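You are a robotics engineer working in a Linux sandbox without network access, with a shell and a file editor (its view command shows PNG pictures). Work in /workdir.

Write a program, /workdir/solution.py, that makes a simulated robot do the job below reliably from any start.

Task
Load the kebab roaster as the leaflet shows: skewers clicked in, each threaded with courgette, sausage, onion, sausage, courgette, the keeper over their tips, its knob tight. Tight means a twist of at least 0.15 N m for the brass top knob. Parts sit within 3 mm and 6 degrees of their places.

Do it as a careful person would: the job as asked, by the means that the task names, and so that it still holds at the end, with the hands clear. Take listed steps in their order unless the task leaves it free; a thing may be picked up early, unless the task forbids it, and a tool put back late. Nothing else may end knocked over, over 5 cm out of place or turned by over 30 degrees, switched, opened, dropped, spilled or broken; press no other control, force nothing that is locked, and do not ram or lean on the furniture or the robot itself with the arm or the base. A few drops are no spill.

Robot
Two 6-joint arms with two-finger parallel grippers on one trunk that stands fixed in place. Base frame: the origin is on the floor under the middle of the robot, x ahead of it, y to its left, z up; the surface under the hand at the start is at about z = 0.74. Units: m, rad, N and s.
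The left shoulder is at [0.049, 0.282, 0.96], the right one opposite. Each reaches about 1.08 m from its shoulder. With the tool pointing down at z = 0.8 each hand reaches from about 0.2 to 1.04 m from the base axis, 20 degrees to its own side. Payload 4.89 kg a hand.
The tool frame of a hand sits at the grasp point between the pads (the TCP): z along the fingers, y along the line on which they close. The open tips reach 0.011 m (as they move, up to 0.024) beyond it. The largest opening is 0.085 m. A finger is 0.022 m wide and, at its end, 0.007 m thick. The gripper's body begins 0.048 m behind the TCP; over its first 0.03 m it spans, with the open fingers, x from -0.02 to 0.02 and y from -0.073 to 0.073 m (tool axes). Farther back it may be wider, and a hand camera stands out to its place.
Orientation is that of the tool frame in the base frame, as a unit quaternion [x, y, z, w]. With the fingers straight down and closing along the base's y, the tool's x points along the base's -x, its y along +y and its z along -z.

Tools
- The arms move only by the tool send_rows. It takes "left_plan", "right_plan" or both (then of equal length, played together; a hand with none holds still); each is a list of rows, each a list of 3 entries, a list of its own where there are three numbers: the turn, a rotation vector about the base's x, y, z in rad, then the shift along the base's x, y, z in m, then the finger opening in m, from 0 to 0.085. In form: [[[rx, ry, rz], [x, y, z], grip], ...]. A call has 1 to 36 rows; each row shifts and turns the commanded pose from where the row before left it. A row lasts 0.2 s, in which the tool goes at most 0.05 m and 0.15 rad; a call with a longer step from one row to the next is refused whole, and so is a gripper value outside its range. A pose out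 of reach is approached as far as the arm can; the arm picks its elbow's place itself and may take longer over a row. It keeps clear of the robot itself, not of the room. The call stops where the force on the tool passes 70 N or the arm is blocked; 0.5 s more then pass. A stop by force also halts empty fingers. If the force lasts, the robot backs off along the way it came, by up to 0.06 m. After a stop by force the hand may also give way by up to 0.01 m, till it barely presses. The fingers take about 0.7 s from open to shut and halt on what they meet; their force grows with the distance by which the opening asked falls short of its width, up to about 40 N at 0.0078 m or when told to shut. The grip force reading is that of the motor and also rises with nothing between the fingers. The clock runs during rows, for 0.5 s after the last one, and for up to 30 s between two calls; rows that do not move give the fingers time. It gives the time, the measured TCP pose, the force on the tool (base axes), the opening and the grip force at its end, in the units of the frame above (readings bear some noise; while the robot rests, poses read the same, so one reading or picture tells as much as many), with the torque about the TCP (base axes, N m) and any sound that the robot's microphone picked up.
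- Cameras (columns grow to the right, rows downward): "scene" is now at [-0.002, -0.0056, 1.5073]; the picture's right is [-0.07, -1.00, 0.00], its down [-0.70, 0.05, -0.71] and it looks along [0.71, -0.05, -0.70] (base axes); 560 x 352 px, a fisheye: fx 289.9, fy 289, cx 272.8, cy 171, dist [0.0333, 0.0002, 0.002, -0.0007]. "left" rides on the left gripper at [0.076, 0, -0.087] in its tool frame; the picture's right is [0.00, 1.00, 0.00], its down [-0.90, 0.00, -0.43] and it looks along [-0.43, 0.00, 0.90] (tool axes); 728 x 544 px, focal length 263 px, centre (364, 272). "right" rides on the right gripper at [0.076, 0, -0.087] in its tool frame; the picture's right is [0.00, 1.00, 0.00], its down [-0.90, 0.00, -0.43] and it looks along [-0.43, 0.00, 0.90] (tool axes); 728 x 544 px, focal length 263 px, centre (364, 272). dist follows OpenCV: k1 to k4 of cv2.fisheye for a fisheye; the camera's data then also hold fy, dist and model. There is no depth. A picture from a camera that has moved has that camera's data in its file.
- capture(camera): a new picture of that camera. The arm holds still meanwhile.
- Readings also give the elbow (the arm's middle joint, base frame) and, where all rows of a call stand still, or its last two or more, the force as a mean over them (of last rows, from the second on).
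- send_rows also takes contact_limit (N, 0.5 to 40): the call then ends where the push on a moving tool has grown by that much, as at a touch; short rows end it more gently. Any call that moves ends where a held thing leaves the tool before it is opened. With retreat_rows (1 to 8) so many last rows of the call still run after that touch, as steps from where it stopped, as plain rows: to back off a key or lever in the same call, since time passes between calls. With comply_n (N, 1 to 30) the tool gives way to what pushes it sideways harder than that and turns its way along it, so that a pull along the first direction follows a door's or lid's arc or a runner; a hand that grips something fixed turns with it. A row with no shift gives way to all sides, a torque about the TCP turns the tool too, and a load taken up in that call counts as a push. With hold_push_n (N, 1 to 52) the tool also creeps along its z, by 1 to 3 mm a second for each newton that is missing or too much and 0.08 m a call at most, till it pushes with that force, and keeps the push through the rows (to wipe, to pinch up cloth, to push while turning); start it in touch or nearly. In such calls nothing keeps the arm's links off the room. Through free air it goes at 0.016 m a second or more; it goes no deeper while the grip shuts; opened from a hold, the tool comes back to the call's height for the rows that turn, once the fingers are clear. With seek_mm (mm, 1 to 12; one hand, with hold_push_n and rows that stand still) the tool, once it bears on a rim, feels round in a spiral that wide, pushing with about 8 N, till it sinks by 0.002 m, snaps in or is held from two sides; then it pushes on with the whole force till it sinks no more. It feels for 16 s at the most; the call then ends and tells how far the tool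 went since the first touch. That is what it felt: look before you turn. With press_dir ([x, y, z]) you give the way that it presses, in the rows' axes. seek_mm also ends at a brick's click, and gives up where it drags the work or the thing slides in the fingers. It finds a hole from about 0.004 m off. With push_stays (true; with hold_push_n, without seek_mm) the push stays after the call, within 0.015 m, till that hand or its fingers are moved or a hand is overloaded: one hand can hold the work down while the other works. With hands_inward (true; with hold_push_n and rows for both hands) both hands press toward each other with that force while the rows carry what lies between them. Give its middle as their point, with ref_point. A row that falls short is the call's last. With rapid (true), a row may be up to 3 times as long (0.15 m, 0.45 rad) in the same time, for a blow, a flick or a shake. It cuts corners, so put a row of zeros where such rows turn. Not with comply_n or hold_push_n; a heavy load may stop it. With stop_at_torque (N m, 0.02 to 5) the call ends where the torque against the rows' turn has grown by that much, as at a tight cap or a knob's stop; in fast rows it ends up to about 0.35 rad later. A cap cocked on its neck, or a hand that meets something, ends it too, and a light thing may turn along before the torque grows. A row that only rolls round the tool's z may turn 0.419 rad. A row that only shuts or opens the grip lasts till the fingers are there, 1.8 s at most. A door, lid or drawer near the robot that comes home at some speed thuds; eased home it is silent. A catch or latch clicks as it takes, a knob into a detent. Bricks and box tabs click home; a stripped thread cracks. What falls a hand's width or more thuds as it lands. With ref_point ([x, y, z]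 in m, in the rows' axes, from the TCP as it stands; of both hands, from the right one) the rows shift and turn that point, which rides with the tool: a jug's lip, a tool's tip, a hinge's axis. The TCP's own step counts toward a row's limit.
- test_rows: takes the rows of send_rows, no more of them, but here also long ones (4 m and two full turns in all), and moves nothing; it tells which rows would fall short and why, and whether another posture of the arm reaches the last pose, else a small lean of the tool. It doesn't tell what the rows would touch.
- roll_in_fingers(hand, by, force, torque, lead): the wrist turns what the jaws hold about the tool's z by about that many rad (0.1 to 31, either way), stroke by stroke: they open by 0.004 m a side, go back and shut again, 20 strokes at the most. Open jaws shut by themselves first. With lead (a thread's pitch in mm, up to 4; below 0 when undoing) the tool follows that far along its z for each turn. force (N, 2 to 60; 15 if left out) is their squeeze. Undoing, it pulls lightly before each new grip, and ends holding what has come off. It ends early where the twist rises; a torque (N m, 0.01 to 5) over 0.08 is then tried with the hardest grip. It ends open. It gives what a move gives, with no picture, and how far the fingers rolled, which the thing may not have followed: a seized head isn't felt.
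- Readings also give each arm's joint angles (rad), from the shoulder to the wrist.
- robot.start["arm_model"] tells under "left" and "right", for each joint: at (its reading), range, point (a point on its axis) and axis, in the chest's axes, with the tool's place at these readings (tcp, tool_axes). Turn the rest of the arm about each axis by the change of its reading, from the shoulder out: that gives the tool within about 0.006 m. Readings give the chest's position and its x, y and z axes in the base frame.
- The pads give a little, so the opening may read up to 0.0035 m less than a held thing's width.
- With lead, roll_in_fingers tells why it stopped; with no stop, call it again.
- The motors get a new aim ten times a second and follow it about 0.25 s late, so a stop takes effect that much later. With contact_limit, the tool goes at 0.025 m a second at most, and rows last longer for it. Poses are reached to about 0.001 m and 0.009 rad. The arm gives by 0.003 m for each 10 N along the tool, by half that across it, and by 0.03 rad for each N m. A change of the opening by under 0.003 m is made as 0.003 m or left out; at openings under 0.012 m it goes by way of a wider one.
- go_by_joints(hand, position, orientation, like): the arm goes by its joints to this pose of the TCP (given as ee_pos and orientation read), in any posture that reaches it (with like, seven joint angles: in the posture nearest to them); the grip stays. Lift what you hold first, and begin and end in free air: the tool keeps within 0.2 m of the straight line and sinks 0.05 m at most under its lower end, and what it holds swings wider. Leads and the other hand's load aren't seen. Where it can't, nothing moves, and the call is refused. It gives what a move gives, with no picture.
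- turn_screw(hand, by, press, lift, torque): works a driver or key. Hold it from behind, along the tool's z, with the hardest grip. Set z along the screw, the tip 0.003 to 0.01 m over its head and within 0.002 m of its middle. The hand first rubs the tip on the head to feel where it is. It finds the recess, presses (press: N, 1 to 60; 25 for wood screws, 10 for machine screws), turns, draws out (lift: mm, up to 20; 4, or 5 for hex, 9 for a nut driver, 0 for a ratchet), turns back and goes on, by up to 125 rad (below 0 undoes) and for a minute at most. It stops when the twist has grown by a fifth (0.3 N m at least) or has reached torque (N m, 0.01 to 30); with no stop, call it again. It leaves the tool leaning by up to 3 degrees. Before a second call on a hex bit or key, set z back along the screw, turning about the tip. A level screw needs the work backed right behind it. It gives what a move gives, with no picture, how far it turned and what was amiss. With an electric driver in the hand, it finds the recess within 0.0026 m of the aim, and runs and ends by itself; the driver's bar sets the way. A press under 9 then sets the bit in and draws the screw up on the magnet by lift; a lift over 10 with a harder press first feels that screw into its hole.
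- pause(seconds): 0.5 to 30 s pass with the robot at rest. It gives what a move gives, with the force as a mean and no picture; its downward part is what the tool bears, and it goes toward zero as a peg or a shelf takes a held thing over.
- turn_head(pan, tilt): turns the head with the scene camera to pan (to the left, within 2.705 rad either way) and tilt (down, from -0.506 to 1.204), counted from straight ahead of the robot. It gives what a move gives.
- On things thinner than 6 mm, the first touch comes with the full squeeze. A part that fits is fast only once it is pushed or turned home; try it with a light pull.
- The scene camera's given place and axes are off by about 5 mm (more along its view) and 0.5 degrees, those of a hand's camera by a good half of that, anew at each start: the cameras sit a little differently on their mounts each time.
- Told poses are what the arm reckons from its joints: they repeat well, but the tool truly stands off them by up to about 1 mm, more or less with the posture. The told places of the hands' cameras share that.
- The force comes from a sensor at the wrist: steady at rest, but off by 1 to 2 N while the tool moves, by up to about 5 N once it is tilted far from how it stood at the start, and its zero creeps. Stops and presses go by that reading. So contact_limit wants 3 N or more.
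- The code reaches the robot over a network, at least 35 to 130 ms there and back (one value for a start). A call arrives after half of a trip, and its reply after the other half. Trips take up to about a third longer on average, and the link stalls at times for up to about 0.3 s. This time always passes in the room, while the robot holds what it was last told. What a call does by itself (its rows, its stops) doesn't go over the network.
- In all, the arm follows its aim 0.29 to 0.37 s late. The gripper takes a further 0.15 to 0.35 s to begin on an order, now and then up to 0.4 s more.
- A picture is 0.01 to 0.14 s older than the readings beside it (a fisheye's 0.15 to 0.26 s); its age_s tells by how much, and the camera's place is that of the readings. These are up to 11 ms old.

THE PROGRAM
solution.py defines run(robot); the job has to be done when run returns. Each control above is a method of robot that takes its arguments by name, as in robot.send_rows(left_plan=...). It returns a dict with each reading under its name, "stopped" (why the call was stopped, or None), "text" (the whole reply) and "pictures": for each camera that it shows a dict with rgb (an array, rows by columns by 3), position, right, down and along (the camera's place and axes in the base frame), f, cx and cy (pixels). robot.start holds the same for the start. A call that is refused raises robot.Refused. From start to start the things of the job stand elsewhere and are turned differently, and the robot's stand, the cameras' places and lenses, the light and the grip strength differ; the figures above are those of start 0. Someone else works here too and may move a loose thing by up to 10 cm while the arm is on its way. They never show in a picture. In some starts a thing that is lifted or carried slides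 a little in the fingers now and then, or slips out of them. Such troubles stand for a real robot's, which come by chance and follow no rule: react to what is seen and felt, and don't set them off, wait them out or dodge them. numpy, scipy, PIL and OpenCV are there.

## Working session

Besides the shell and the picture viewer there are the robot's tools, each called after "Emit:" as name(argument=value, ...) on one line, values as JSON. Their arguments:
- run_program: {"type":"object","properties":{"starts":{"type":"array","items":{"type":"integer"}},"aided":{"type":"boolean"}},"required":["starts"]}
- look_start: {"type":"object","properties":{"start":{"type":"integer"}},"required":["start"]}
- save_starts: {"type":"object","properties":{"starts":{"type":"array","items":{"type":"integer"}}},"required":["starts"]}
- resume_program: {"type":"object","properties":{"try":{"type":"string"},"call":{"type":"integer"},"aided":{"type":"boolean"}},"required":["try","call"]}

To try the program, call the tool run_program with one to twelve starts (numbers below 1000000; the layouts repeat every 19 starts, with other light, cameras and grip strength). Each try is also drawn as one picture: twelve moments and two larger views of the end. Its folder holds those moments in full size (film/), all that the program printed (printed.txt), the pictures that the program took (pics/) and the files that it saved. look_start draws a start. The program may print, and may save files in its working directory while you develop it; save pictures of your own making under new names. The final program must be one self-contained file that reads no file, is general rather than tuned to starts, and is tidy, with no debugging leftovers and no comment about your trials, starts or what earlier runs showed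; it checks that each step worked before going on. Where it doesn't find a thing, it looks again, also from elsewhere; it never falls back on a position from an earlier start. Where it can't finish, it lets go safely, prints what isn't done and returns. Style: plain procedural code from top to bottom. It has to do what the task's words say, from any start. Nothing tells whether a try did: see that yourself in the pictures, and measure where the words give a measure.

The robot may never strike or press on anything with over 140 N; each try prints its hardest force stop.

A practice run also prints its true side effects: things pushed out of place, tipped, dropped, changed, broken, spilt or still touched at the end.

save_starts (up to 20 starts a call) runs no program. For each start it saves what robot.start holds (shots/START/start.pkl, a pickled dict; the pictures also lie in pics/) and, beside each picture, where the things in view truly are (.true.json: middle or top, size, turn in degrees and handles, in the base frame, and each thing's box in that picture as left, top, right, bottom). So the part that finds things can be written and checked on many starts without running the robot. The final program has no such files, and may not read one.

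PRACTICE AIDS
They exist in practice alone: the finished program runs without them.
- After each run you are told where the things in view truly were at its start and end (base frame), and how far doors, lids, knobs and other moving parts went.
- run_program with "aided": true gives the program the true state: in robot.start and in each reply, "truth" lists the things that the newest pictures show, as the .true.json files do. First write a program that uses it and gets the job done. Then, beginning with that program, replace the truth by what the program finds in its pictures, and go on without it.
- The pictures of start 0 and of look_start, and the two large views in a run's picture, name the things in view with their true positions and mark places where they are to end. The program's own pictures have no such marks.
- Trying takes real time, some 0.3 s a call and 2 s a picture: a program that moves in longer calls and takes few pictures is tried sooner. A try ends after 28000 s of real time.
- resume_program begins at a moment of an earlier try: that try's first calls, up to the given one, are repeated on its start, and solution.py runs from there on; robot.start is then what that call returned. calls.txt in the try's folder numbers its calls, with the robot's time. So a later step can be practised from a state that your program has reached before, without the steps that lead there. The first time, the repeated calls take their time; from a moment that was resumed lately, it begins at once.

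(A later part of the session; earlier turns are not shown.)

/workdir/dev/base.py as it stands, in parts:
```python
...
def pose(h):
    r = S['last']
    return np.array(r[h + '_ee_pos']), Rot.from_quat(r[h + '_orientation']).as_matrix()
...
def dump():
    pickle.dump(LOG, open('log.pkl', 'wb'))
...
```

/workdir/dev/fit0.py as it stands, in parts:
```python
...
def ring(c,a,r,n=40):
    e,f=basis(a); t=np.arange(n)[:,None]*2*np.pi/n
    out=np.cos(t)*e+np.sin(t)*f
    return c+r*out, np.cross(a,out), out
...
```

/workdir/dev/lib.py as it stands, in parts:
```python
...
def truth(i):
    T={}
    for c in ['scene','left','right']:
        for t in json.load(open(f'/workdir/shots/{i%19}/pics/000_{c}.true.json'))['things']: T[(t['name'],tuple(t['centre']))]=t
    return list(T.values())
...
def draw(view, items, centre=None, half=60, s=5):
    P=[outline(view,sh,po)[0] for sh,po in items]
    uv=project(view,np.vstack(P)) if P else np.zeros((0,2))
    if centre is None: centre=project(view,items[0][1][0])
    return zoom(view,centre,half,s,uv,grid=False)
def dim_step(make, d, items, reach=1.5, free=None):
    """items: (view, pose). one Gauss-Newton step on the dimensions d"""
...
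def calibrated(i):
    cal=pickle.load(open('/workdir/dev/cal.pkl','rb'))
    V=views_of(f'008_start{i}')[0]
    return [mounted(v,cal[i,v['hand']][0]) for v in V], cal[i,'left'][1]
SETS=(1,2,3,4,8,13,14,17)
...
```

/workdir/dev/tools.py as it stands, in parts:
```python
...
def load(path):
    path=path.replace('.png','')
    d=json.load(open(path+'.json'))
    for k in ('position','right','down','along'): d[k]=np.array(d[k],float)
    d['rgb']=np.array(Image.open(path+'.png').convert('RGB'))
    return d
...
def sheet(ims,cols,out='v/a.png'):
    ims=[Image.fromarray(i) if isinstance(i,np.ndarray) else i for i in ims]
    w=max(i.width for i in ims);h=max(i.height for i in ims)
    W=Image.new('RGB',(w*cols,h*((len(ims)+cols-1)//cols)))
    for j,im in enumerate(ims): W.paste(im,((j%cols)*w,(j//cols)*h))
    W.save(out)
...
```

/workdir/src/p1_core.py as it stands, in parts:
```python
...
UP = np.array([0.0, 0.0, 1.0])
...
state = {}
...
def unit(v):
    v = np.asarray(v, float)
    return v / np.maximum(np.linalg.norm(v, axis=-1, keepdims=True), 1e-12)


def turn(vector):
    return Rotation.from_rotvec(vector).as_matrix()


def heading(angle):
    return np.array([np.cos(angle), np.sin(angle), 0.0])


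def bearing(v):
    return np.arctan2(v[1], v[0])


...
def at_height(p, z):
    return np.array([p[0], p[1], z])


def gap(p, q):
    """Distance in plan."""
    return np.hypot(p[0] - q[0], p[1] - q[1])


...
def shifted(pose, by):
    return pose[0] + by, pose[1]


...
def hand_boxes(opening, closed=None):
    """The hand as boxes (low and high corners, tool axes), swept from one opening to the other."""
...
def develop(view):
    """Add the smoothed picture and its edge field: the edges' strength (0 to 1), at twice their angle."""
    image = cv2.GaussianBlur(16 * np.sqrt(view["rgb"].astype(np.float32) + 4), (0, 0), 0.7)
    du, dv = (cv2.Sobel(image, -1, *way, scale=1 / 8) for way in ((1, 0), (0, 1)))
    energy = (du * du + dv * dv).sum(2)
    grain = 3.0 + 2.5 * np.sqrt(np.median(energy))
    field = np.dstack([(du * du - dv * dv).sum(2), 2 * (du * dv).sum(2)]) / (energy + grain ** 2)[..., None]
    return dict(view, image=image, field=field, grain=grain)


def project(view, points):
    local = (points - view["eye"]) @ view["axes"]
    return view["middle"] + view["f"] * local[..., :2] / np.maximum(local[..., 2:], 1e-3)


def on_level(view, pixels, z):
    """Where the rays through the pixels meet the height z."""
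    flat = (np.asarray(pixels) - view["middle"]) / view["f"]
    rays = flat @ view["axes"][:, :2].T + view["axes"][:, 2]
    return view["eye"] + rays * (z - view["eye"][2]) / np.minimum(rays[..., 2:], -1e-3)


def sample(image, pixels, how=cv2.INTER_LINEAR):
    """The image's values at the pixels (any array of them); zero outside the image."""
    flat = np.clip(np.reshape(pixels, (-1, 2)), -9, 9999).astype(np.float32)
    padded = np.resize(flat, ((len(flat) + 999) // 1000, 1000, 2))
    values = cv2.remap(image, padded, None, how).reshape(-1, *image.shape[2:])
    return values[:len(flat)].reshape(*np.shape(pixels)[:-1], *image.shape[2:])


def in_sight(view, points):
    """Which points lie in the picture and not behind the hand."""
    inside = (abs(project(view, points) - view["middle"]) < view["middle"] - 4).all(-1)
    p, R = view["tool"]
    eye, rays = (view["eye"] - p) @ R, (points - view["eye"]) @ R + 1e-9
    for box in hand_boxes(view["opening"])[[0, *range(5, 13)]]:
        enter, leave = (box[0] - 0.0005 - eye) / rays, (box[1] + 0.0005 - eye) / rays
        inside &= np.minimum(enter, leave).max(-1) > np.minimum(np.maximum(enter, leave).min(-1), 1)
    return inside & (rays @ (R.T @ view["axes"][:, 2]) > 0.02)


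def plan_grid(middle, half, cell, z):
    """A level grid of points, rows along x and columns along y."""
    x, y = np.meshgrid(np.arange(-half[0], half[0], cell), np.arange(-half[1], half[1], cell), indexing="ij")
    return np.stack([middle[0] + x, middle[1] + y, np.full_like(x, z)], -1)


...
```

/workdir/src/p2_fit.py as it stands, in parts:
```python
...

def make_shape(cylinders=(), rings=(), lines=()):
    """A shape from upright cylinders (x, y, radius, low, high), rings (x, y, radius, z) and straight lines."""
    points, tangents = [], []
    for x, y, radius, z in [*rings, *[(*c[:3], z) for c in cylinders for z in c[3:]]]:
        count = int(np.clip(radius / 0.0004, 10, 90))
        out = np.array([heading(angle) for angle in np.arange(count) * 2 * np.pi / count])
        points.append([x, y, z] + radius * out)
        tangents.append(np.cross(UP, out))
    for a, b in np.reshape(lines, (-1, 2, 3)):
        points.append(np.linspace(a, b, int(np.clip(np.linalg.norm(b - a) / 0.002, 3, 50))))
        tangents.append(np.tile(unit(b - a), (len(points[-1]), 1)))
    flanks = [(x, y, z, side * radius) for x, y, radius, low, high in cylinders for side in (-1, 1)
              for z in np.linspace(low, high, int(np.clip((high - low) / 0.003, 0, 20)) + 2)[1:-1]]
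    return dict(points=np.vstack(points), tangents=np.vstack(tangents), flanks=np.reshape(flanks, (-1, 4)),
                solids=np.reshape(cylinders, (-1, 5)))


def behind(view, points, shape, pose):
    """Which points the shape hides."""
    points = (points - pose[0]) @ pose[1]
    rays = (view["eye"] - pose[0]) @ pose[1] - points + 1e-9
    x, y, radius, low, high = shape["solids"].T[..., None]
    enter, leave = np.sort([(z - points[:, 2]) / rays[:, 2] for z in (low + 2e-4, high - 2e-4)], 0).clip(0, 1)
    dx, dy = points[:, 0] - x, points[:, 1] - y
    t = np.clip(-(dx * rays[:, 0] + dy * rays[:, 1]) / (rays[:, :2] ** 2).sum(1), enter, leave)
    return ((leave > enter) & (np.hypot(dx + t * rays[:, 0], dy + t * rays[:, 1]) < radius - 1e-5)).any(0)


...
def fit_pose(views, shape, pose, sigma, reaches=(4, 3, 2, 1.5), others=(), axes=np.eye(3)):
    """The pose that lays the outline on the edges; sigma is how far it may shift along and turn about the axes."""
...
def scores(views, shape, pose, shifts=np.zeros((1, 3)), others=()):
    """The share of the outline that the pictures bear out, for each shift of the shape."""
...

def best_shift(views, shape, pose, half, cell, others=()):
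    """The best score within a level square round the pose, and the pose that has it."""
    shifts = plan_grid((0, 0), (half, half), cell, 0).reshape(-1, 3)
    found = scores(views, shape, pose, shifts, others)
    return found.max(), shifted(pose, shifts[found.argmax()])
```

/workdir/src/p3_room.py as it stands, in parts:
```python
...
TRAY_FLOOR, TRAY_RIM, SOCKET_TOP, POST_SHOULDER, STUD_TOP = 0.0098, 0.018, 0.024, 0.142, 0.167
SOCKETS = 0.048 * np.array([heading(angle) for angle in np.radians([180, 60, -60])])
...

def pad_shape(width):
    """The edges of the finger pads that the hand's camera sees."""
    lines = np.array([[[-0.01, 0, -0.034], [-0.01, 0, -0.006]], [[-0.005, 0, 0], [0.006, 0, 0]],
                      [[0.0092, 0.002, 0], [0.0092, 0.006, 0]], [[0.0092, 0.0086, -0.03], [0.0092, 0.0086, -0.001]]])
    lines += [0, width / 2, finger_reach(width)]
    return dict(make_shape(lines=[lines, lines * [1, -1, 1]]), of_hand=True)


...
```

View /workdir/v/a.png

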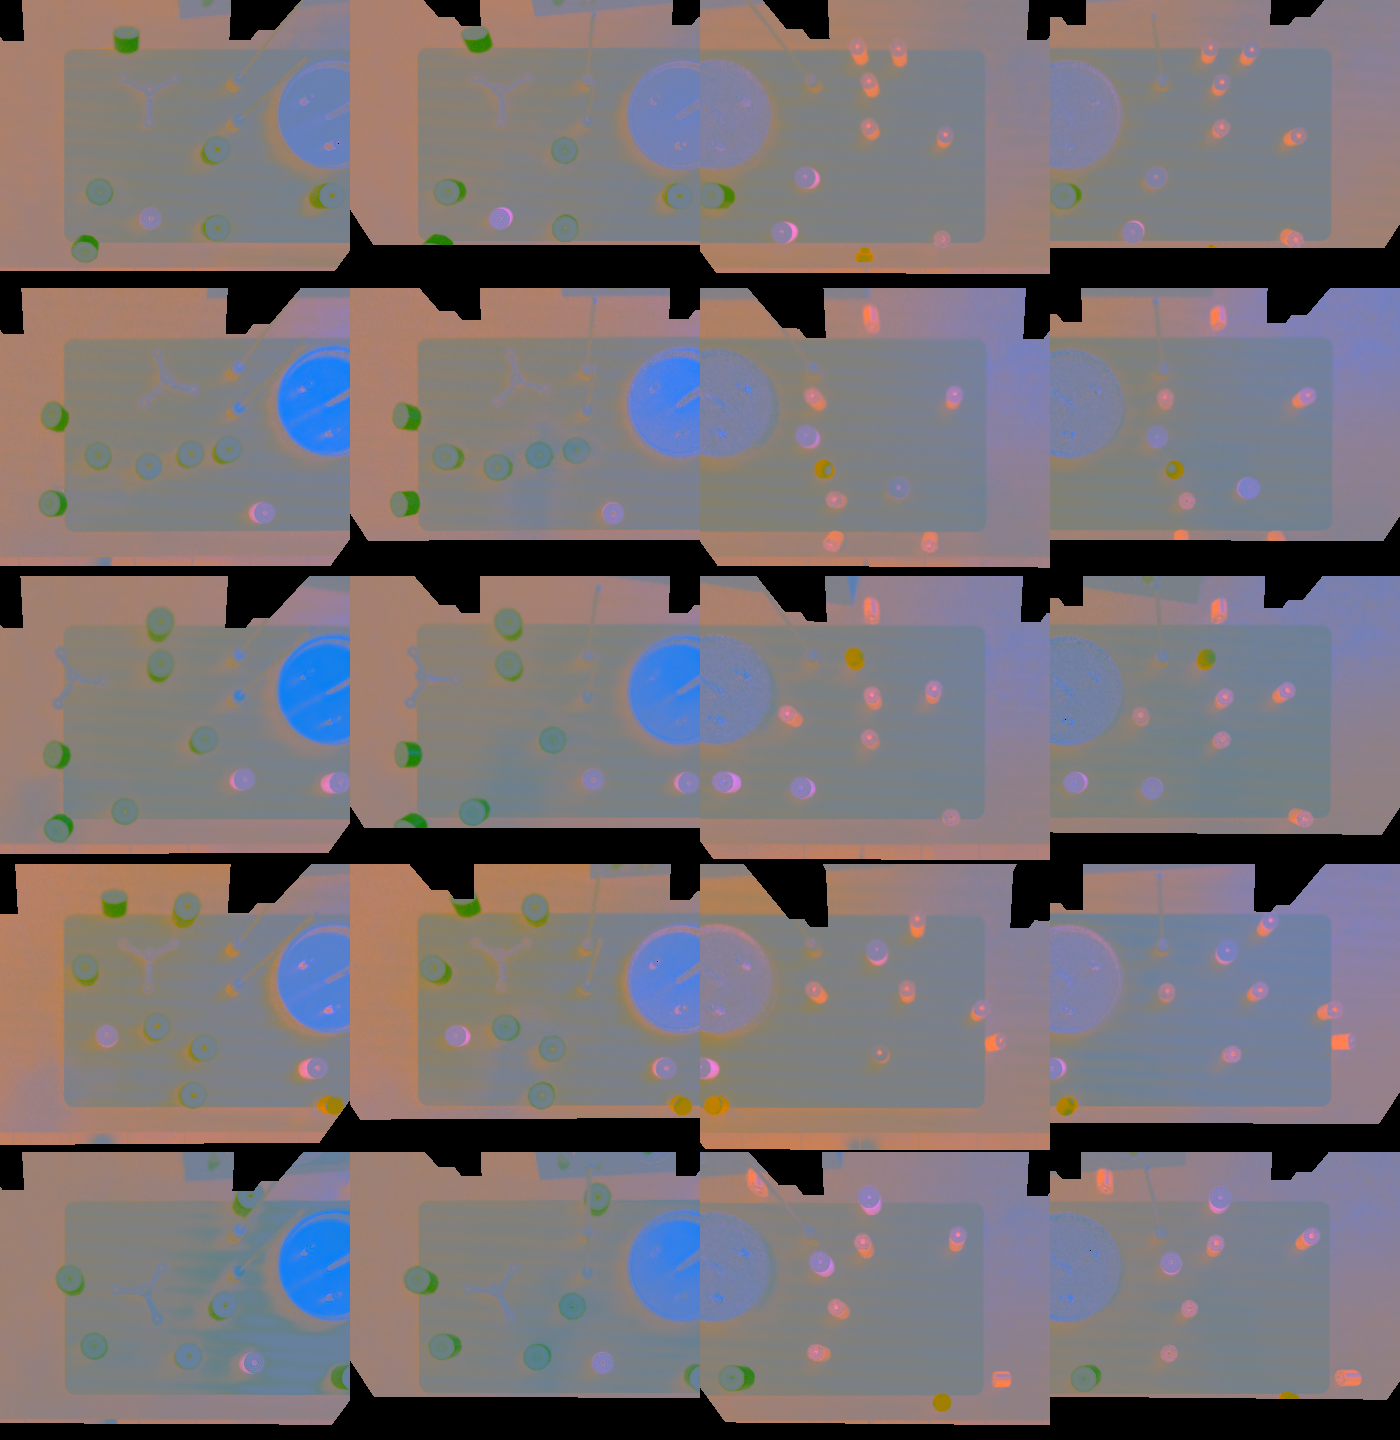

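```bash
cd /workdir; python3 - <<'EOF'
s=open('src/p1_core.py').read()
a=s.index('def in_sight(view, points):'); b=s.index('def plan_grid(')
s=s[:a]+'''def in_sight(view, points):
    """Which points lie in the picture and not behind the hand."""
    rays = points - view["eye"]
    seen = (abs(project(view, points) - view["middle"]) < view["middle"] - 4).all(1) & (rays @ view["axes"][:, 2] > 0.02)
    low = seen & (rays @ view["axes"][:, 1] > 0)
    p, R = view["tool"]
    crossings = (view["hand_boxes"][:, :, None] - (view["eye"] - p) @ R) / (rays[low] @ R + 1e-9)
    seen[low] = (crossings.min(1).max(2) > np.minimum(crossings.max(1).min(2), 1)).all(0)
    return seen


'''+s[b:]
s=s.replace('''    return dict(view, image=image, field=field, grain=grain)''','''    boxes = hand_boxes(view["opening"])[[0, *range(5, 13)]] + [[-0.0005], [0.0005]]
    return dict(view, image=image, field=field, grain=grain, hand_boxes=boxes)''')
open('src/p1_core.py','w').write(s)
s=open('src/p2_fit.py').read()
a=s.index('def make_shape('); b=s.index('def behind(')
s=s[:a]+'''def ring(x, y, radius, z, spacing=0.0025):
    """Points round a level circle, and the outward direction at each."""
    angles = np.linspace(0, 2 * np.pi, int(np.clip(2 * np.pi * radius / spacing, 10, 90)), endpoint=False)
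    out = np.column_stack([np.cos(angles), np.sin(angles), 0 * angles])
    return [x, y, z] + radius * out, out


def make_shape(cylinders=(), rings=(), lines=()):
    """A shape from upright cylinders (x, y, radius, low, high), rings (x, y, radius, z) and straight lines."""
    circles = [ring(*r) for r in [*rings, *[(*c[:3], z) for c in cylinders for z in c[3:]]]]
    points, tangents = [p for p, _ in circles], [np.cross(UP, out) for _, out in circles]
    for a, b in np.reshape(lines, (-1, 2, 3)):
        points.append(np.linspace(a, b, int(np.clip(np.linalg.norm(b - a) / 0.002, 3, 50))))
        tangents.append(np.tile(unit(b - a), (len(points[-1]), 1)))
    flanks = [(x, y, z, side * radius) for x, y, radius, low, high in cylinders for side in (-1, 1)
              for z in np.linspace(low, high, int(np.clip((high - low) / 0.003, 0, 30)) + 2)[1:-1]]
    walls = [ring(x, y, radius, z, 0.006)[0] for x, y, radius, low, high in cylinders
             for z in np.linspace(low, high, int((high - low) / 0.007) + 2)]
    return dict(points=np.vstack(points), tangents=np.vstack(tangents), flanks=np.reshape(flanks, (-1, 4)),
                solids=np.reshape(cylinders, (-1, 5)), skin=np.vstack(walls + points[:len(rings)] + points[len(circles):]))


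def skin(shape, pose):
    """Points all over the shape's surface."""
    return pose[0] + shape["skin"] @ pose[1].T


'''+s[b:]
a=s.index('def best_shift(')
s=s[:a]+'''def best_shift(views, shape, pose, half, cell, others=(), resting=False):
    """The best score within a level square round the pose, and the pose that has it."""
    shifts = plan_grid((0, 0), (half + 1e-6, half + 1e-6), cell, 0).reshape(-1, 3)
    if resting:
        points = skin(shape, pose) + shifts[:, None]
        shifts[:, 2] = (ground(points) - points[..., 2]).max(1)
    found = scores(views, shape, pose, shifts, others)
    return found.max(), shifted(pose, shifts[found.argmax()])
'''
open('src/p2_fit.py','w').write(s)
s=open('src/p3_room.py').read()
s=s.replace('''def pad_shape(width):''','''# The board's pose is that of the middle of its top, the leaflet's that of the middle of its foot.
BOARD_HALF, BOARD_THICKNESS = np.array([0.16, 0.43]), 0.012
BOARD = make_shape(lines=[np.array(line) * [*(side * BOARD_HALF), 0] for side in (-1, 1)
                          for line in ([[1, -0.95, 0], [1, 0.95, 0]], [[-0.9, 1, 0], [0.9, 1, 0]])])
LEAFLET_HALF, LEAFLET_SLOPE = 0.211, np.array([0.488, 0, 0.873])
LEAFLET = make_shape(lines=[[[0, -LEAFLET_HALF, 0], [0, LEAFLET_HALF, 0]],
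                            *[[[0, y, 0], [0, y, 0] + 0.22 * LEAFLET_SLOPE] for y in (-LEAFLET_HALF, LEAFLET_HALF)]])


def pad_shape(width):''')
s+='''

def find_board_and_leaflet(views):
    foot, R = state["roaster"]
    board = best_shift(views, BOARD, (foot - 0.045 * R[:, 0], R), 0.03, 0.003)[1]
    state["board"] = fit_pose(views, BOARD, board, [0.01, 0.01, 0, 0, 0, 0.05])
    behind_board = foot + 0.18 * R[:, 0] - (BOARD_THICKNESS - 0.004) * UP
    tries = [best_shift(views, LEAFLET, (behind_board + y * R[:, 1], turn(yaw * UP) @ R), 0.06, 0.004)
             for yaw in np.arange(-0.3, 0.31, 0.025) for y in (-0.06, 0.06)]
    state["leaflet"] = fit_pose(views, LEAFLET, max(tries, key=lambda t: t[0])[1], [0.02, 0.02, 0, 0, 0, 0.1], (6, 4, 3, 2))


def board_margin(points):
    """How far inside the board's edge the points are."""
    return (BOARD_HALF - abs((points - state["board"][0]) @ state["board"][1][:, :2])).min(-1)


def ground(points):
    """The height of the table, the board or the roaster's tray under the points."""
    in_tray = np.linalg.norm((points - state["roaster"][0])[..., :2], axis=-1) < 0.08
    return state["board"][0][2] - BOARD_THICKNESS * (board_margin(points) < 0) + TRAY_FLOOR * in_tray


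def leaflet_clearance(points):
    """How far the points are from the leaflet and its stand."""
    local = (points - state["leaflet"][0]) @ state["leaflet"][1]
    before = local[..., 2] * LEAFLET_SLOPE[0] - local[..., 0] * LEAFLET_SLOPE[2]
    return np.maximum(before, abs(local[..., 1]) - LEAFLET_HALF)
'''
open('src/p3_room.py','w').write(s)
EOF
cat > src/p4_find.py <<'EOF'


# ---------------------------------------------------------------- the loose things

def food_shape(d):
    return make_shape([(0, 0, d[0], 0, d[1])], [(0, 0, d[2], 0), (0, 0, d[2], d[1])])


def knob_shape(d=(0.007, 0.011, 0.0142, 0.021, 0.003)):
    return make_shape([(0, 0, d[0], 0, d[1]), (0, 0, d[2], d[1], d[3])], [(0, 0, d[4], 0)])


def keeper_shape(d=(0.009, 0.014, 0.0033, 0.008, 0.003, 0.0033, 0.004, 0.048, 0.0)):
    S = SOCKETS / 0.048 * d[7]
    arms = [[r * unit(s) + side * d[6] * unit(np.cross(UP, s)) + d[4] * UP for r in (0.012, 0.039)] for s in S for side in (-1, 1)]
    return make_shape([(0, 0, d[0], 0, d[1]), *[(x, y, d[3], d[8], d[4]) for x, y, _ in S]],
                      [(0, 0, d[2], d[1]), *[(x, y, d[5], d[4]) for x, y, _ in S]], arms)


def skewer_shape(d=(0.0024, 0.1365, 0.009, 0.012, 0.015)):
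    return make_shape([(0, 0, d[0], 0, d[1]), (0, 0, d[2], d[3], d[4])])


def holder_shape(d=(0.0113, 0.015, 0.003)):
    return make_shape([(0, 0, d[0], 0, d[1])], [(0, 0, d[2], d[1])])


SHAPES = dict(courgette=food_shape((0.02, 0.02, 0.0035)), sausage=food_shape((0.013, 0.024, 0.0035)),
              onion=food_shape((0.0165, 0.017, 0.0035)), knob=knob_shape(), keeper=keeper_shape(),
              skewer=skewer_shape(), holder=holder_shape())


def roundness(view):
    """A map of the picture that is high where edges run in all directions."""
    strength = np.linalg.norm(view["field"], axis=2)
    blurred = cv2.GaussianBlur(np.dstack([view["field"] * strength[..., None], strength ** 2]), (0, 0), 8)
    return blurred[..., 2] - np.linalg.norm(blurred[..., :2], axis=2)


def on_leaflet(view, points):
    """Which points the view shows against the leaflet."""
    rays = points - view["eye"]
    return leaflet_clearance(on_level(view, project(view, points), state["leaflet"][0][2])) < 0


def candidates(views, middle, half):
    """Places on the table where something may lie, the likeliest first."""
    grid = plan_grid(middle, half, 0.004, state["board"][0][2] + 0.012)
    points = grid.reshape(-1, 3)
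    total, count = np.zeros(len(points)), np.zeros(len(points))
    for view in views:
        seen = in_sight(view, points) & (np.linalg.norm(points - view["eye"], axis=1) < 0.55)
        total += seen * np.sqrt(sample(roundness(view), project(view, points)).clip(0))
        count += seen
    likely = (total / (count + 0.3) * (leaflet_clearance(points) > 0) * (board_margin(points) > -0.13)).reshape(grid.shape[:2])
    peaks = (likely == cv2.dilate(likely, np.ones((7, 7)))) & (likely > 0.1)
    return grid[peaks][np.argsort(-likely[peaks])], likely
EOF
cat > dev/t9.py <<'EOF'
exec(open('/workdir/dev/lib.py').read())
ims=[]; room={}
for i in SETS:
    V,r=calibrated(i); state['roaster']=r; t=time.time()
    find_board_and_leaflet([V[k] for k in (1,2,7,8)]); room[i]=dict(state)
    print(i,state['leaflet'][0]-r[0],state['board'][0]-r[0],time.time()-t); t=time.time()
    c,L=candidates([V[k] for k in (0,1,2,6,7,8)],state['board'][0],(0.26,0.54))
    print(len(c),time.time()-t)
    im=cv2.resize((L[::-1,::-1]*500).clip(0,255).astype(np.uint8),None,fx=2.5,fy=2.5); im=np.dstack([im]*3)
    for p in c:
        q=(state['board'][0]-p)/0.0016+[0.26/0.0016,0.54/0.0016,0]; cv2.circle(im,(int(q[1]),int(q[0])),2,(255,0,0),-1)
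    ims.append(im)
pickle.dump(room,open('dev/room.pkl','wb'))
sheet(ims,2)
EOF
python3 dev/t9.py
```

```text
1 [ 0.1944  0.0276 -0.008 ] [-0.0441 -0.0001 -0.    ] 1.2134747505187988
75 0.2536807060241699
2 [ 0.1919 -0.0199 -0.008 ] [-0.0451 -0.0013  0.    ] 1.170830488204956
60 0.2553684711456299
3 [ 0.1888  0.     -0.008 ] [-0.0445  0.0005  0.    ] 1.1096675395965576
65 0.2539687156677246
4 [ 0.1924 -0.0681 -0.008 ] [-0.0452 -0.0003  0.    ] 1.0241074562072754
64 0.25586462020874023
8 [ 0.1678  0.0227 -0.008 ] [-0.045   0.0037 -0.    ] 1.1709794998168945
77 0.2509727478027344
13 [ 0.1788 -0.0119 -0.008 ] [-0.0445 -0.0001 -0.    ] 1.2643327713012695
75 0.2605857849121094
14 [ 0.1869  0.0449 -0.008 ] [-0.0447  0.0006 -0.    ] 1.2250986099243164
72 0.26719141006469727
17 [ 0.1656  0.1032 -0.008 ] [-0.0445 -0.0005 -0.    ] 1.2600693702697754
67 0.2732062339782715
```

View /workdir/v/a.png

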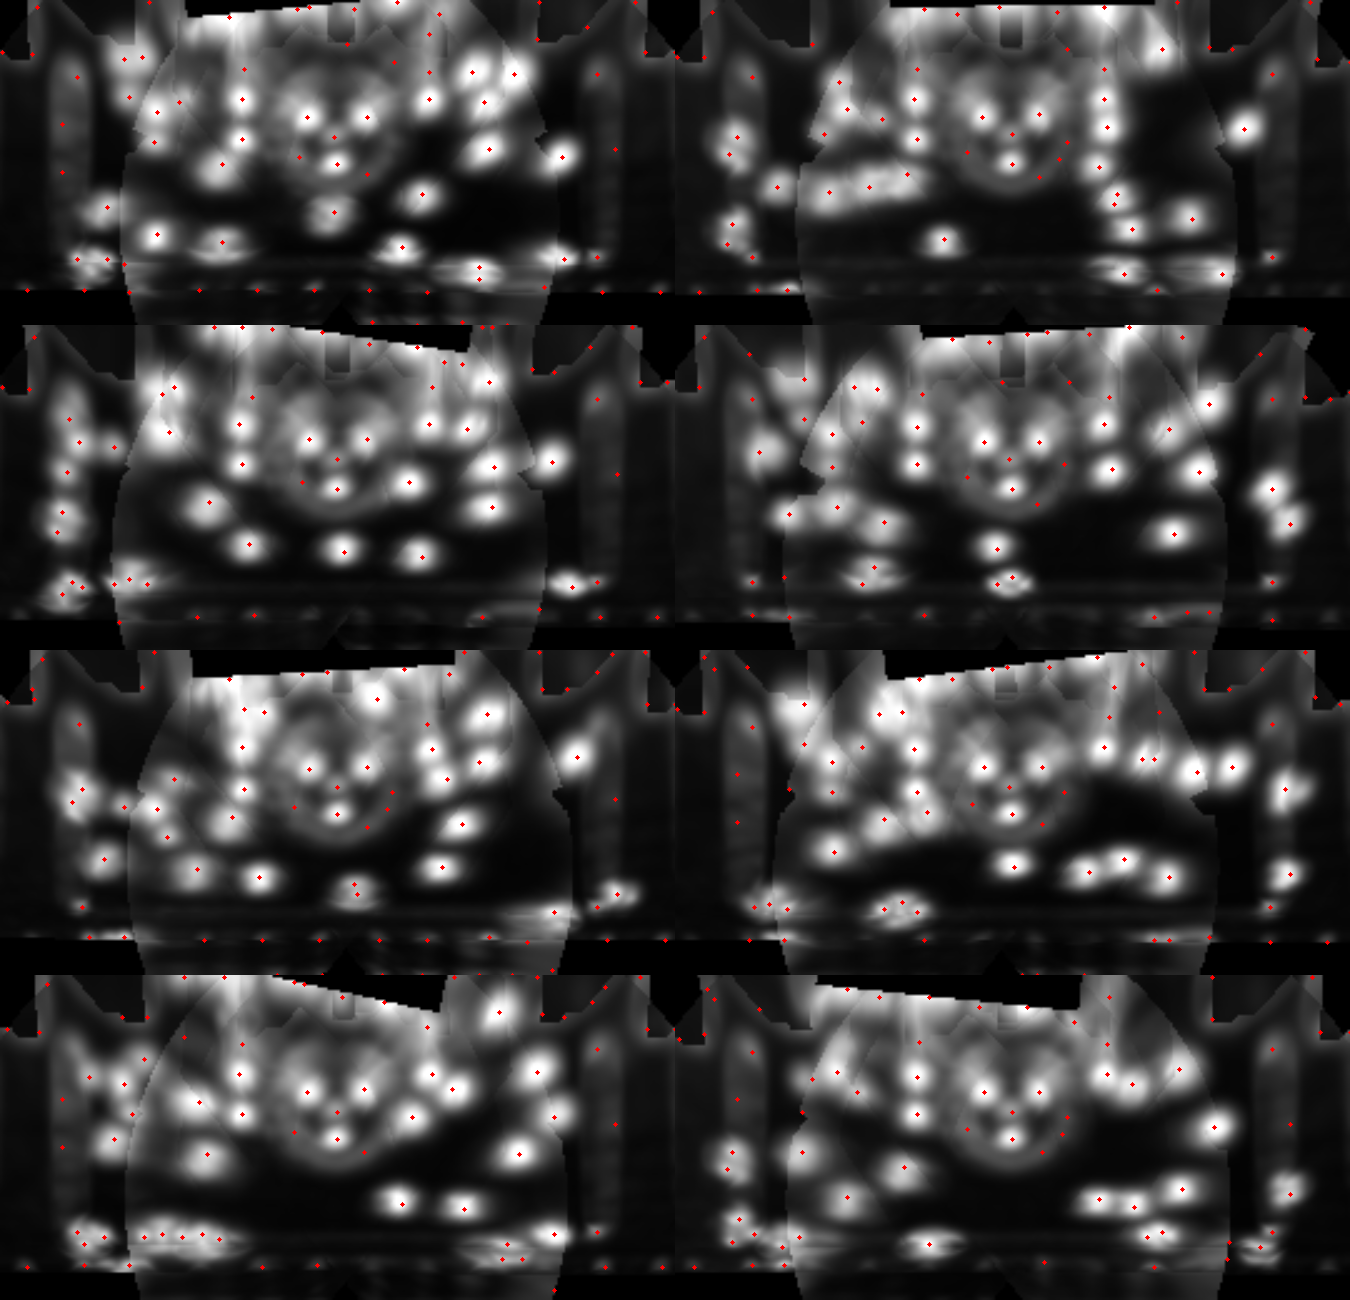

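```bash
cd /workdir; python3 - <<'EOF'
s=open('src/p4_find.py').read()
a=s.index('def on_leaflet(')
s=s[:a]+'''def candidates(views, middle, half):
    """Places on the table where something may lie, the likeliest first."""
    grid = plan_grid(middle, half, 0.004, state["board"][0][2] + 0.012)
    points = grid.reshape(-1, 3)
    total, count = np.zeros(len(points)), np.zeros(len(points))
    for view in views:
        seen = in_sight(view, points) & (np.linalg.norm(points - view["eye"], axis=1) < 0.55)
        total += seen * np.sqrt(sample(roundness(view), project(view, points)).clip(0))
        count += seen
    on_table = (leaflet_clearance(points - 0.012 * UP) > 0.01) & (board_margin(points) > -0.13)
    likely = (on_table * total / (count + 0.3)).reshape(grid.shape[:2])
    peaks = (likely == cv2.dilate(likely, np.ones((7, 7)))) & (likely > 0.2)
    return grid[peaks][np.argsort(-likely[peaks])]


MIDDLE = dict(courgette=0.01, sausage=0.012, onion=0.0085, knob=0.013, keeper=0.007, skewer=0.0135, holder=0.0075, stand=0.012)
SHAPES["stand"] = make_shape([(0, 0, 0.0113, 0, 0.015), (0, 0, 0.009, 0.015, 0.018), (0, 0, 0.0024, 0.018, 0.1395)])
FOOD = ("courgette", "sausage", "onion")


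def middle_of(kind, pose):
    return pose[0] + MIDDLE[kind] * pose[1][:, 2]


def attitudes(kind, upright):
    """The ways that a thing of this kind may be turned: upright, or else."""
    if kind == "keeper":
        return [turn(yaw * UP) for yaw in np.radians(range(0, 120, 5))] if upright else []
    if upright:
        return [np.eye(3)]
    tilts = {"knob": ((25, 8), (65, 12), (100, 12), (150, 8), (180, 1)), "stand": ()}.get(kind, ((25, 8), (55, 12), (90, 14)))
    return [turn(np.radians(tilt) * heading(2 * np.pi * k / count)) for tilt, count in tilts
            for k in range(count // 2 if tilt == 90 else count)]


def nearest_views(views, place, count=3):
    seeing = [view for view in views if in_sight(view, place + 0.015 * np.array([[1, 0, 0], [-1, 0, 0], [0, 1, 0], [0, -1, 0]])).all()]
    return sorted(seeing, key=lambda view: np.linalg.norm(view["eye"] - place))[:count]


def guess(views, kind, place, upright, others=()):
    """The best score and pose of a thing of this kind near the place."""
    shape, best = SHAPES[kind], (0, None)
    tries = [best_shift(views, shape, (place - MIDDLE[kind] * R[:, 2], R), 0.016, 0.002, others, resting=True)
             for R in attitudes(kind, upright)]
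    for score, pose in sorted(tries, key=lambda t: -t[0])[:3]:
        if score > 0.15:
            lean = 0.02 if upright else 0.2
            pose = fit_pose(views, shape, pose, [0.004, 0.004, 0.002, lean, lean, 0.05], (3, 3, 2, 2, 1.5), others)
            best = max(best, (scores(views, shape, pose, others=others)[0], pose), key=lambda t: t[0])
    return best
'''
open('src/p4_find.py','w').write(s)
EOF
cat > dev/t10.py <<'EOF'
exec(open('/workdir/dev/lib.py').read())
room=pickle.load(open('dev/room.pkl','rb')); found={}
for i in SETS:
    V,r=calibrated(i); state.update(room[i]); t=time.time(); T=truth(i)
    C=candidates([V[k] for k in (0,1,2,6,7,8)],state['board'][0],(0.26,0.54))
    C=[c for c in C if gap(c,r[0])>0.09]; rows=[]
    for c in C:
        W=nearest_views(V,c,4); res={}
        for kind in ('courgette','sausage','onion','knob','keeper','stand'):
            for up in (True,False):
                res[kind,up]=guess(W,kind,c,up,[(ROASTER,r)])
        rows.append((c,res))
    found[i]=rows; print(i,len(C),time.time()-t,flush=True)
pickle.dump(found,open('dev/found.pkl','wb'))
EOF
python3 dev/t10.py; cat > dev/t11.py <<'EOF'
exec(open('/workdir/dev/lib.py').read())
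found=pickle.load(open('dev/found.pkl','rb'))
for i in (4,8):
    T=truth(i); print('start',i)
    for c,res in found[i]:
        o=sorted(res.items(),key=lambda kv:-kv[1][0]); (k,up),(s,p)=o[0]
        if p is None: continue
        m=middle_of(k,p); t=min(T,key=lambda t:gap(t['centre'],m)); other=[x for x in o if x[0][0]!=k][0]
        print('%-9s %d %.2f tilt %3.0f'%(k,up,s,np.degrees(np.arccos(p[1][2,2]))),'| next %s %.2f'%(other[0][0][:4],other[1][0]), (t['name'][:7],t['tilt'],((m-t['centre'])*1000).round(1)) if gap(t['centre'],m)<0.02 else m.round(3))
EOF
python3 dev/t11.py
```

```text
1 43 77.70031785964966
2 41 79.57212567329407
3 44 77.25701451301575
4 40 71.19343280792236
8 43 69.9808759689331
13 45 75.52395105361938
14 46 74.80946111679077
Still running in the background as job /tmp/bash_jobs.1000/9869b7679304 (pid 2322).
```

```bash
tail -n 86 /tmp/bash_jobs.1000/9869b7679304/stdout; cat /tmp/bash_jobs.1000/9869b7679304/stderr
```

```text
4 40 71.19343280792236
8 43 69.9808759689331
13 45 75.52395105361938
14 46 74.80946111679077
17 44 72.36606311798096
start 4
sausage   1 0.70 tilt   1 | next knob 0.43 ('sausage', 0, array([-0.3, -0.3,  0.5]))
sausage   1 0.64 tilt   1 | next knob 0.40 ('sausage', 0, array([-0.1, -0.9, -0.2]))
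sausage   1 0.75 tilt   0 | next knob 0.53 ('sausage', 0, array([-0. , -0.7, -0.3]))
stand     1 0.51 tilt   0 | next saus 0.25 [0.82  0.08  0.764]
sausage   1 0.65 tilt   1 | next knob 0.41 ('sausage', 0, array([-0.2, -0. ,  0.1]))
stand     1 0.48 tilt   0 | next saus 0.27 [0.885 0.08  0.764]
onion     0 0.36 tilt  51 | next knob 0.31 [ 1.029 -0.261  0.759]
sausage   1 0.66 tilt   0 | next knob 0.43 ('sausage', 0, array([ 0. , -0.2,  0.1]))
stand     1 0.54 tilt   1 | next saus 0.27 [ 0.885 -0.221  0.763]
onion     1 0.76 tilt   0 | next knob 0.53 ('red oni', 0, array([ 0.3,  0.3, -0.2]))
courgette 1 0.85 tilt   1 | next onio 0.54 ('courget', 0, array([0.8, 0.5, 0.2]))
keeper    1 0.53 tilt   1 | next knob 0.26 ('three-a', 0, array([12.5,  0.8,  2. ]))
knob      1 0.71 tilt   0 | next saus 0.46 [ 0.629 -0.069  0.764]
courgette 1 0.84 tilt   1 | next onio 0.49 ('courget', 0, array([ 1.5,  0.8, -0.7]))
onion     1 0.74 tilt   1 | next knob 0.51 ('red oni', 0, array([0.5, 0.5, 0.8]))
courgette 0 0.32 tilt  50 | next onio 0.30 [1.012 0.016 0.762]
sausage   0 0.57 tilt  29 | next knob 0.37 ('sausage', 30, array([-0.7, -0.7, -0.5]))
onion     1 0.62 tilt   1 | next knob 0.42 ('red oni', 0, array([ 0.2, -0.7, -0.2]))
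knob      0 0.56 tilt  15 | next saus 0.32 [ 0.629 -0.066  0.764]
courgette 1 0.77 tilt   0 | next onio 0.40 ('courget', 0, array([ 0.2,  0.6, -0.2]))
courgette 1 0.74 tilt   1 | next onio 0.51 ('courget', 0, array([0. , 0.5, 0.9]))
courgette 1 0.80 tilt   0 | next onio 0.39 ('courget', 0, array([ 0.3,  0.8, -0.2]))
courgette 0 0.77 tilt  25 | next onio 0.49 ('courget', 25, array([0.4, 1.2, 0.5]))
courgette 1 0.81 tilt   0 | next onio 0.38 ('courget', 0, array([ 0.3,  0.7, -0.1]))
courgette 1 0.80 tilt   0 | next onio 0.37 ('courget', 0, array([0.3, 0.8, 0.2]))
onion     0 0.30 tilt  54 | next saus 0.23 [0.881 0.185 0.771]
onion     0 0.32 tilt  52 | next saus 0.29 [ 1.017 -0.019  0.755]
onion     0 0.43 tilt  53 | next knob 0.36 [ 1.02  -0.103  0.758]
courgette 0 0.27 tilt  60 | next onio 0.27 [ 0.921 -0.227  0.774]
sausage   0 0.32 tilt  49 | next onio 0.21 [0.91  0.264 0.771]
sausage   0 0.25 tilt  48 | next onio 0.23 [ 1.038 -0.324  0.757]
knob      0 0.27 tilt 107 | next saus 0.26 [0.95  0.066 0.766]
knob      0 0.23 tilt 103 | next onio 0.20 [ 0.617 -0.471  0.755]
knob      0 0.18 tilt 104 | next cour 0.00 [0.618 0.329 0.754]
sausage   0 0.34 tilt  52 | next onio 0.33 [ 1.031 -0.2    0.757]
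knob      0 0.30 tilt  92 | next onio 0.22 [1.024 0.075 0.758]
sausage   0 0.32 tilt  26 | next knob 0.24 [0.559 0.304 0.757]
onion     0 0.29 tilt  49 | next cour 0.27 [0.941 0.332 0.77 ]
start 8
sausage   0 0.40 tilt  55 | next cour 0.35 ('sausage', 90, array([4.9, 0. , 2.9]))
onion     1 0.68 tilt   0 | next knob 0.52 ('red oni', 0, array([ 0.4, -0.1, -0.7]))
stand     1 0.53 tilt   1 | next saus 0.26 [ 0.784 -0.07   0.764]
sausage   1 0.61 tilt   0 | next knob 0.45 ('sausage', 0, array([-0.3,  0.2,  0.2]))
sausage   1 0.58 tilt   0 | next knob 0.48 ('sausage', 0, array([-0.4,  0.1,  0. ]))
onion     1 0.73 tilt   1 | next knob 0.61 ('red oni', 0, array([-0.2,  0.1, -1.1]))
stand     1 0.47 tilt   1 | next saus 0.33 [0.785 0.227 0.765]
stand     1 0.58 tilt   1 | next knob 0.29 [0.721 0.228 0.764]
onion     1 0.80 tilt   0 | next knob 0.66 ('red oni', 0, array([ 0.5, -2.1,  0.9]))
sausage   1 0.75 tilt   0 | next knob 0.43 ('sausage', 0, array([-0.5,  0.2,  0. ]))
sausage   1 0.58 tilt   1 | next knob 0.43 ('sausage', 0, array([-0.2,  0.2,  0.7]))
onion     0 0.42 tilt  56 | next cour 0.28 [0.889 0.226 0.761]
courgette 1 0.76 tilt   0 | next onio 0.61 ('courget', 0, array([-1.2, -2.5,  3.4]))
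courgette 0 0.76 tilt   0 | next onio 0.61 ('courget', 0, array([-1.4, -2.4,  3.7]))
keeper    1 0.51 tilt   0 | next onio 0.26 ('three-a', 0, array([ -0.4, -14.5,   1.9]))
knob      1 0.65 tilt   1 | next saus 0.39 [ 0.515 -0.281  0.757]
courgette 1 0.85 tilt   0 | next onio 0.70 ('courget', 0, array([ 1. , -2.2,  0.1]))
sausage   0 0.54 tilt  91 | next knob 0.36 ('sausage', 90, array([-0.4,  0.4,  0.1]))
courgette 1 0.84 tilt   0 | next onio 0.50 ('courget', 0, array([ 0.6, -2.1, -0. ]))
courgette 1 0.85 tilt   0 | next onio 0.70 ('courget', 0, array([ 1. , -2.2,  0.1]))
onion     0 0.40 tilt  26 | next saus 0.40 [0.472 0.424 0.756]
courgette 1 0.74 tilt   0 | next onio 0.46 ('courget', 0, array([ 0.3, -3.1,  3. ]))
courgette 1 0.74 tilt   0 | next onio 0.37 ('courget', 0, array([ 0.9, -2.2,  0.1]))
onion     0 0.35 tilt  55 | next cour 0.30 [0.888 0.279 0.759]
onion     0 0.37 tilt  56 | next cour 0.34 [ 0.908 -0.047  0.76 ]
onion     0 0.36 tilt  55 | next cour 0.34 [ 0.908 -0.042  0.76 ]
courgette 0 0.19 tilt  52 | next knob 0.18 [0.663 0.348 0.777]
onion     0 0.35 tilt  55 | next saus 0.32 [ 0.911 -0.083  0.759]
courgette 1 0.76 tilt   0 | next onio 0.41 ('courget', 0, array([ 0.2, -1. ,  1.6]))
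courgette 1 0.76 tilt   0 | next onio 0.42 ('courget', 0, array([ 0.2, -1. ,  1.6]))
knob      0 0.25 tilt 111 | next onio 0.21 ('three-a', 0, array([ 2.2, 15.7,  6.8]))
onion     0 0.25 tilt  54 | next saus 0.18 [0.72  0.345 0.772]
onion     0 0.21 tilt  62 | next knob 0.19 [ 0.827 -0.05   0.77 ]
onion     0 0.36 tilt  55 | next cour 0.33 [0.881 0.092 0.757]
knob      0 0.30 tilt  63 | next onio 0.28 [0.89  0.134 0.755]
sausage   0 0.31 tilt  54 | next knob 0.30 [0.875 0.117 0.756]
knob      0 0.39 tilt 104 | next onio 0.37 [ 0.55  -0.344  0.766]
knob      0 0.32 tilt  24 | next cour 0.25 [0.543 0.485 0.766]
onion     0 0.21 tilt  86 | next saus 0.17 [ 0.924 -0.119  0.758]
knob      0 0.44 tilt  26 | next cour 0.29 [0.469 0.47  0.756]
onion     0 0.28 tilt  51 | next saus 0.27 [0.841 0.481 0.772]
```

```bash
cd /workdir; cat >> src/p4_find.py <<'EOF'


def tints(view, pixels):
    """Red over green and blue over green at the pixels, in logarithms and beside the board's own."""
    if "board_colour" not in view:
        points = plan_grid(state["board"][0], BOARD_HALF - 0.01, 0.01, state["board"][0][2]).reshape(-1, 3)
        points = points[in_sight(view, points) & (np.linalg.norm(points - state["roaster"][0], axis=1) > 0.1)]
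        colours = np.vstack([sample(view["rgb"], project(view, points)), [210, 190, 160]])
        view["board_colour"] = np.median(colours[colours.max(1) < 250], axis=0)
    logs = np.log((sample(view["rgb"], pixels) + 12.0) / (view["board_colour"] + 12))
    return logs[..., [0, 2]] - logs[..., 1:2]


def wall_tint(views, kind, pose):
    """The tint of a thing's widest wall, as far as the views show it."""
    x, y, radius, low, high = max(SHAPES[kind]["solids"], key=lambda solid: solid[2])
    found = [np.zeros((1, 2))]
    for share in (0.3, 0.5, 0.7):
        points, out = ring(x, y, radius, low + share * (high - low))
        points, out = pose[0] + points @ pose[1].T, out @ pose[1].T
        for view in views:
            facing = ((unit(view["eye"] - points) * out).sum(1) > 0.25) & in_sight(view, points)
            if facing.any():
                found.append(tints(view, project(view, points[facing])))
    return np.median(np.vstack(found), axis=0)
EOF
cat > dev/t12.py <<'EOF'
exec(open('/workdir/dev/lib.py').read())
found=pickle.load(open('dev/found.pkl','rb')); room=pickle.load(open('dev/room.pkl','rb'))
NM={'courgette round':'courgette','sausage':'sausage','red oni':'onion'}
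im=np.full((800,800,3),255,np.uint8); col=dict(courgette=(0,160,0),sausage=(255,0,0),onion=(200,0,255),knob=(220,180,0),false=(90,90,90),stand=(0,150,255),keeper=(0,0,255))
good={}
for i in SETS:
    V,r=calibrated(i); state.update(room[i]); T=truth(i); got=[]
    for c,res in sorted(found[i],key=lambda x:-max(v[0] for v in x[1].values())):
        (k,up),(s,p)=max(res.items(),key=lambda kv:kv[1][0])
        if p is None: continue
        m=middle_of(k,p)
        if any(gap(m,middle_of(g[0],g[1]))<0.025 for g in got): continue
        t=min(T,key=lambda t:gap(t['centre'],m)); ok=(gap(t['centre'],m)<0.006 and k[:5] in t['name']) or (k in('knob','stand','keeper') and s>0.45)
        if ok: got.append((k,p,s))
        a,b=wall_tint(nearest_views(V,m,4),k,p)
        cv2.circle(im,(int(400+300*a),int(400-300*b)),3,col[k if ok else 'false'],-1)
    good[i]=got
    print(i,[g[0][:4] for g in got if g[0] in('knob','keeper')],'miss',[(t['name'][:6],t['centre'],t['tilt']) for t in T if t['name'][:3] in('cou','sau','red') and not any(gap(t['centre'],middle_of(g[0],g[1]))<0.006 for g in got)])
for k in range(-4,5): cv2.line(im,(400+75*k,0),(400+75*k,800),(220,220,220) if k else (0,0,0)); cv2.line(im,(0,400+75*k),(800,400+75*k),(220,220,220) if k else (0,0,0))
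Image.fromarray(im).save('v/a.png'); pickle.dump(good,open('dev/good.pkl','wb'))
EOF
python3 dev/t12.py
```

```text
1 ['keep'] miss []
2 ['knob', 'keep'] miss []
3 ['knob'] miss []
4 ['knob', 'keep'] miss []
8 ['knob', 'keep'] miss []
13 ['knob', 'keep'] miss []
14 ['knob', 'keep'] miss []
17 ['knob'] miss []
```

View /workdir/v/a.png

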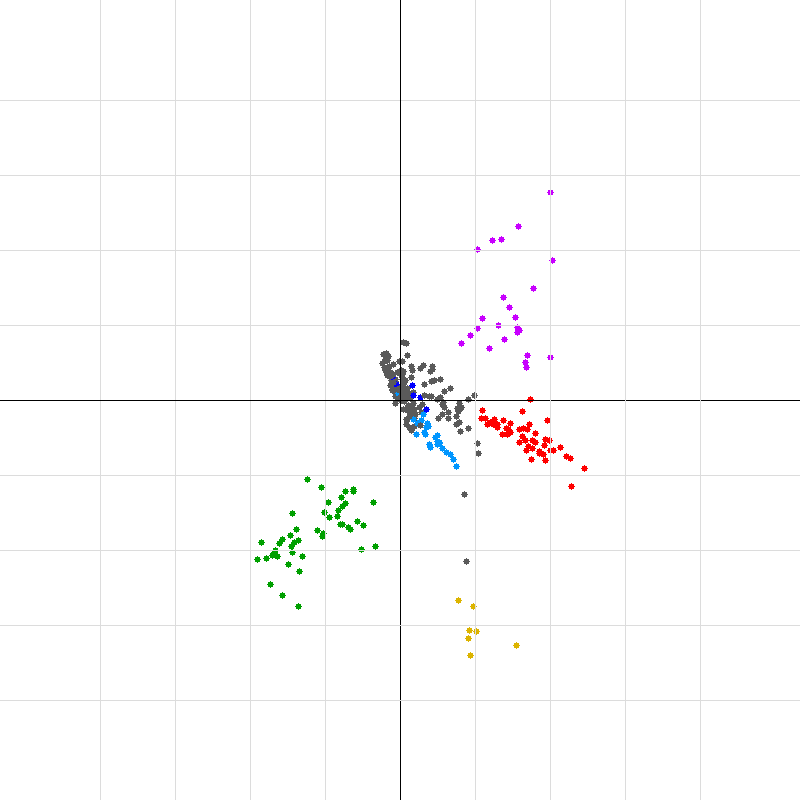

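```bash
cd /workdir; cat > dev/t13.py <<'EOF'
exec(open('/workdir/dev/lib.py').read())
good=pickle.load(open('dev/good.pkl','rb')); room=pickle.load(open('dev/room.pkl','rb'))
D={i:calibrated(i) for i in SETS}
def stand(d): return make_shape([(0,0,d[0],0,d[1]),(0,0,d[2],d[1],d[3]),(0,0,d[4],d[3],d[5])])
M=dict(courgette=(food_shape,(0.02,0.02,0.0035)),sausage=(food_shape,(0.013,0.024,0.0035)),onion=(food_shape,(0.0165,0.017,0.0035)),
 knob=(knob_shape,knob_shape.__defaults__[0]),keeper=(keeper_shape,keeper_shape.__defaults__[0]),stand=(stand,(0.0113,0.015,0.009,0.018,0.0024,0.1395)))
ims=[]
for kind,(mk,d) in M.items():
    I=[]
    for i in SETS:
        V,r=D[i]; state.update(room[i])
        for k,p,s in good[i]:
            if k==kind and p[1][2,2]>0.99 and board_margin(p[0])>0.0:
                W=nearest_views(V,p[0],5); h=W[0]['hand']; W=[v for v in W if v['hand']==h]
                z=pickle.load(open('dev/cal.pkl','rb'))[i,h][1][0][2]
                I.append([W,(at_height(p[0],z),turn(bearing(p[1][:,0])*UP))])
    for reach in (3,2,2,1.5,1.5):
        sh=mk(d)
        for it in I: it[1]=fit_pose(it[0],sh,it[1],[.002,.002,0,0,0,.03],(reach,))
        d,rms=dim_step(mk,d,[(v,p) for W,p in I for v in W],reach)
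    sh=mk(d); print(kind,len(I),(d*1000).round(2),'rms %.2f'%rms,'score',np.percentile([scores(W,sh,p)[0] for W,p in I],[0,50,100]))
    for W,p in I[:3]:
        half=int(263/np.linalg.norm(W[0]['eye']-p[0])*(0.075 if kind=='keeper' else 0.033)); im=draw(W[0],[(sh,p)],project(W[0],p[0]+0.01*UP),half,max(1,round(220/half))); ims.append(im.resize((350,350)))
sheet(ims,4)
EOF
python3 dev/t13.py
```

```text
courgette 36 [19.94 19.61  3.18] rms 0.47 score [0.7069 0.8051 0.8496]
sausage 36 [12.75 24.05  3.31] rms 0.52 score [0.588  0.6814 0.7497]
onion 23 [16.14 16.54  3.28] rms 0.48 score [0.603  0.7728 0.8111]
knob 4 [ 7.31  9.92 14.25 21.85  3.  ] rms 0.51 score [0.6948 0.7035 0.725 ]
keeper 6 [10.78 14.54  2.91  9.8   3.53  3.01  5.16 47.97  1.38] rms 0.51 score [0.5241 0.5763 0.6154]
stand 24 [ 11.84  15.43   8.6   19.45   2.39 139.82] rms 0.52 score [0.4886 0.5389 0.6136]
```

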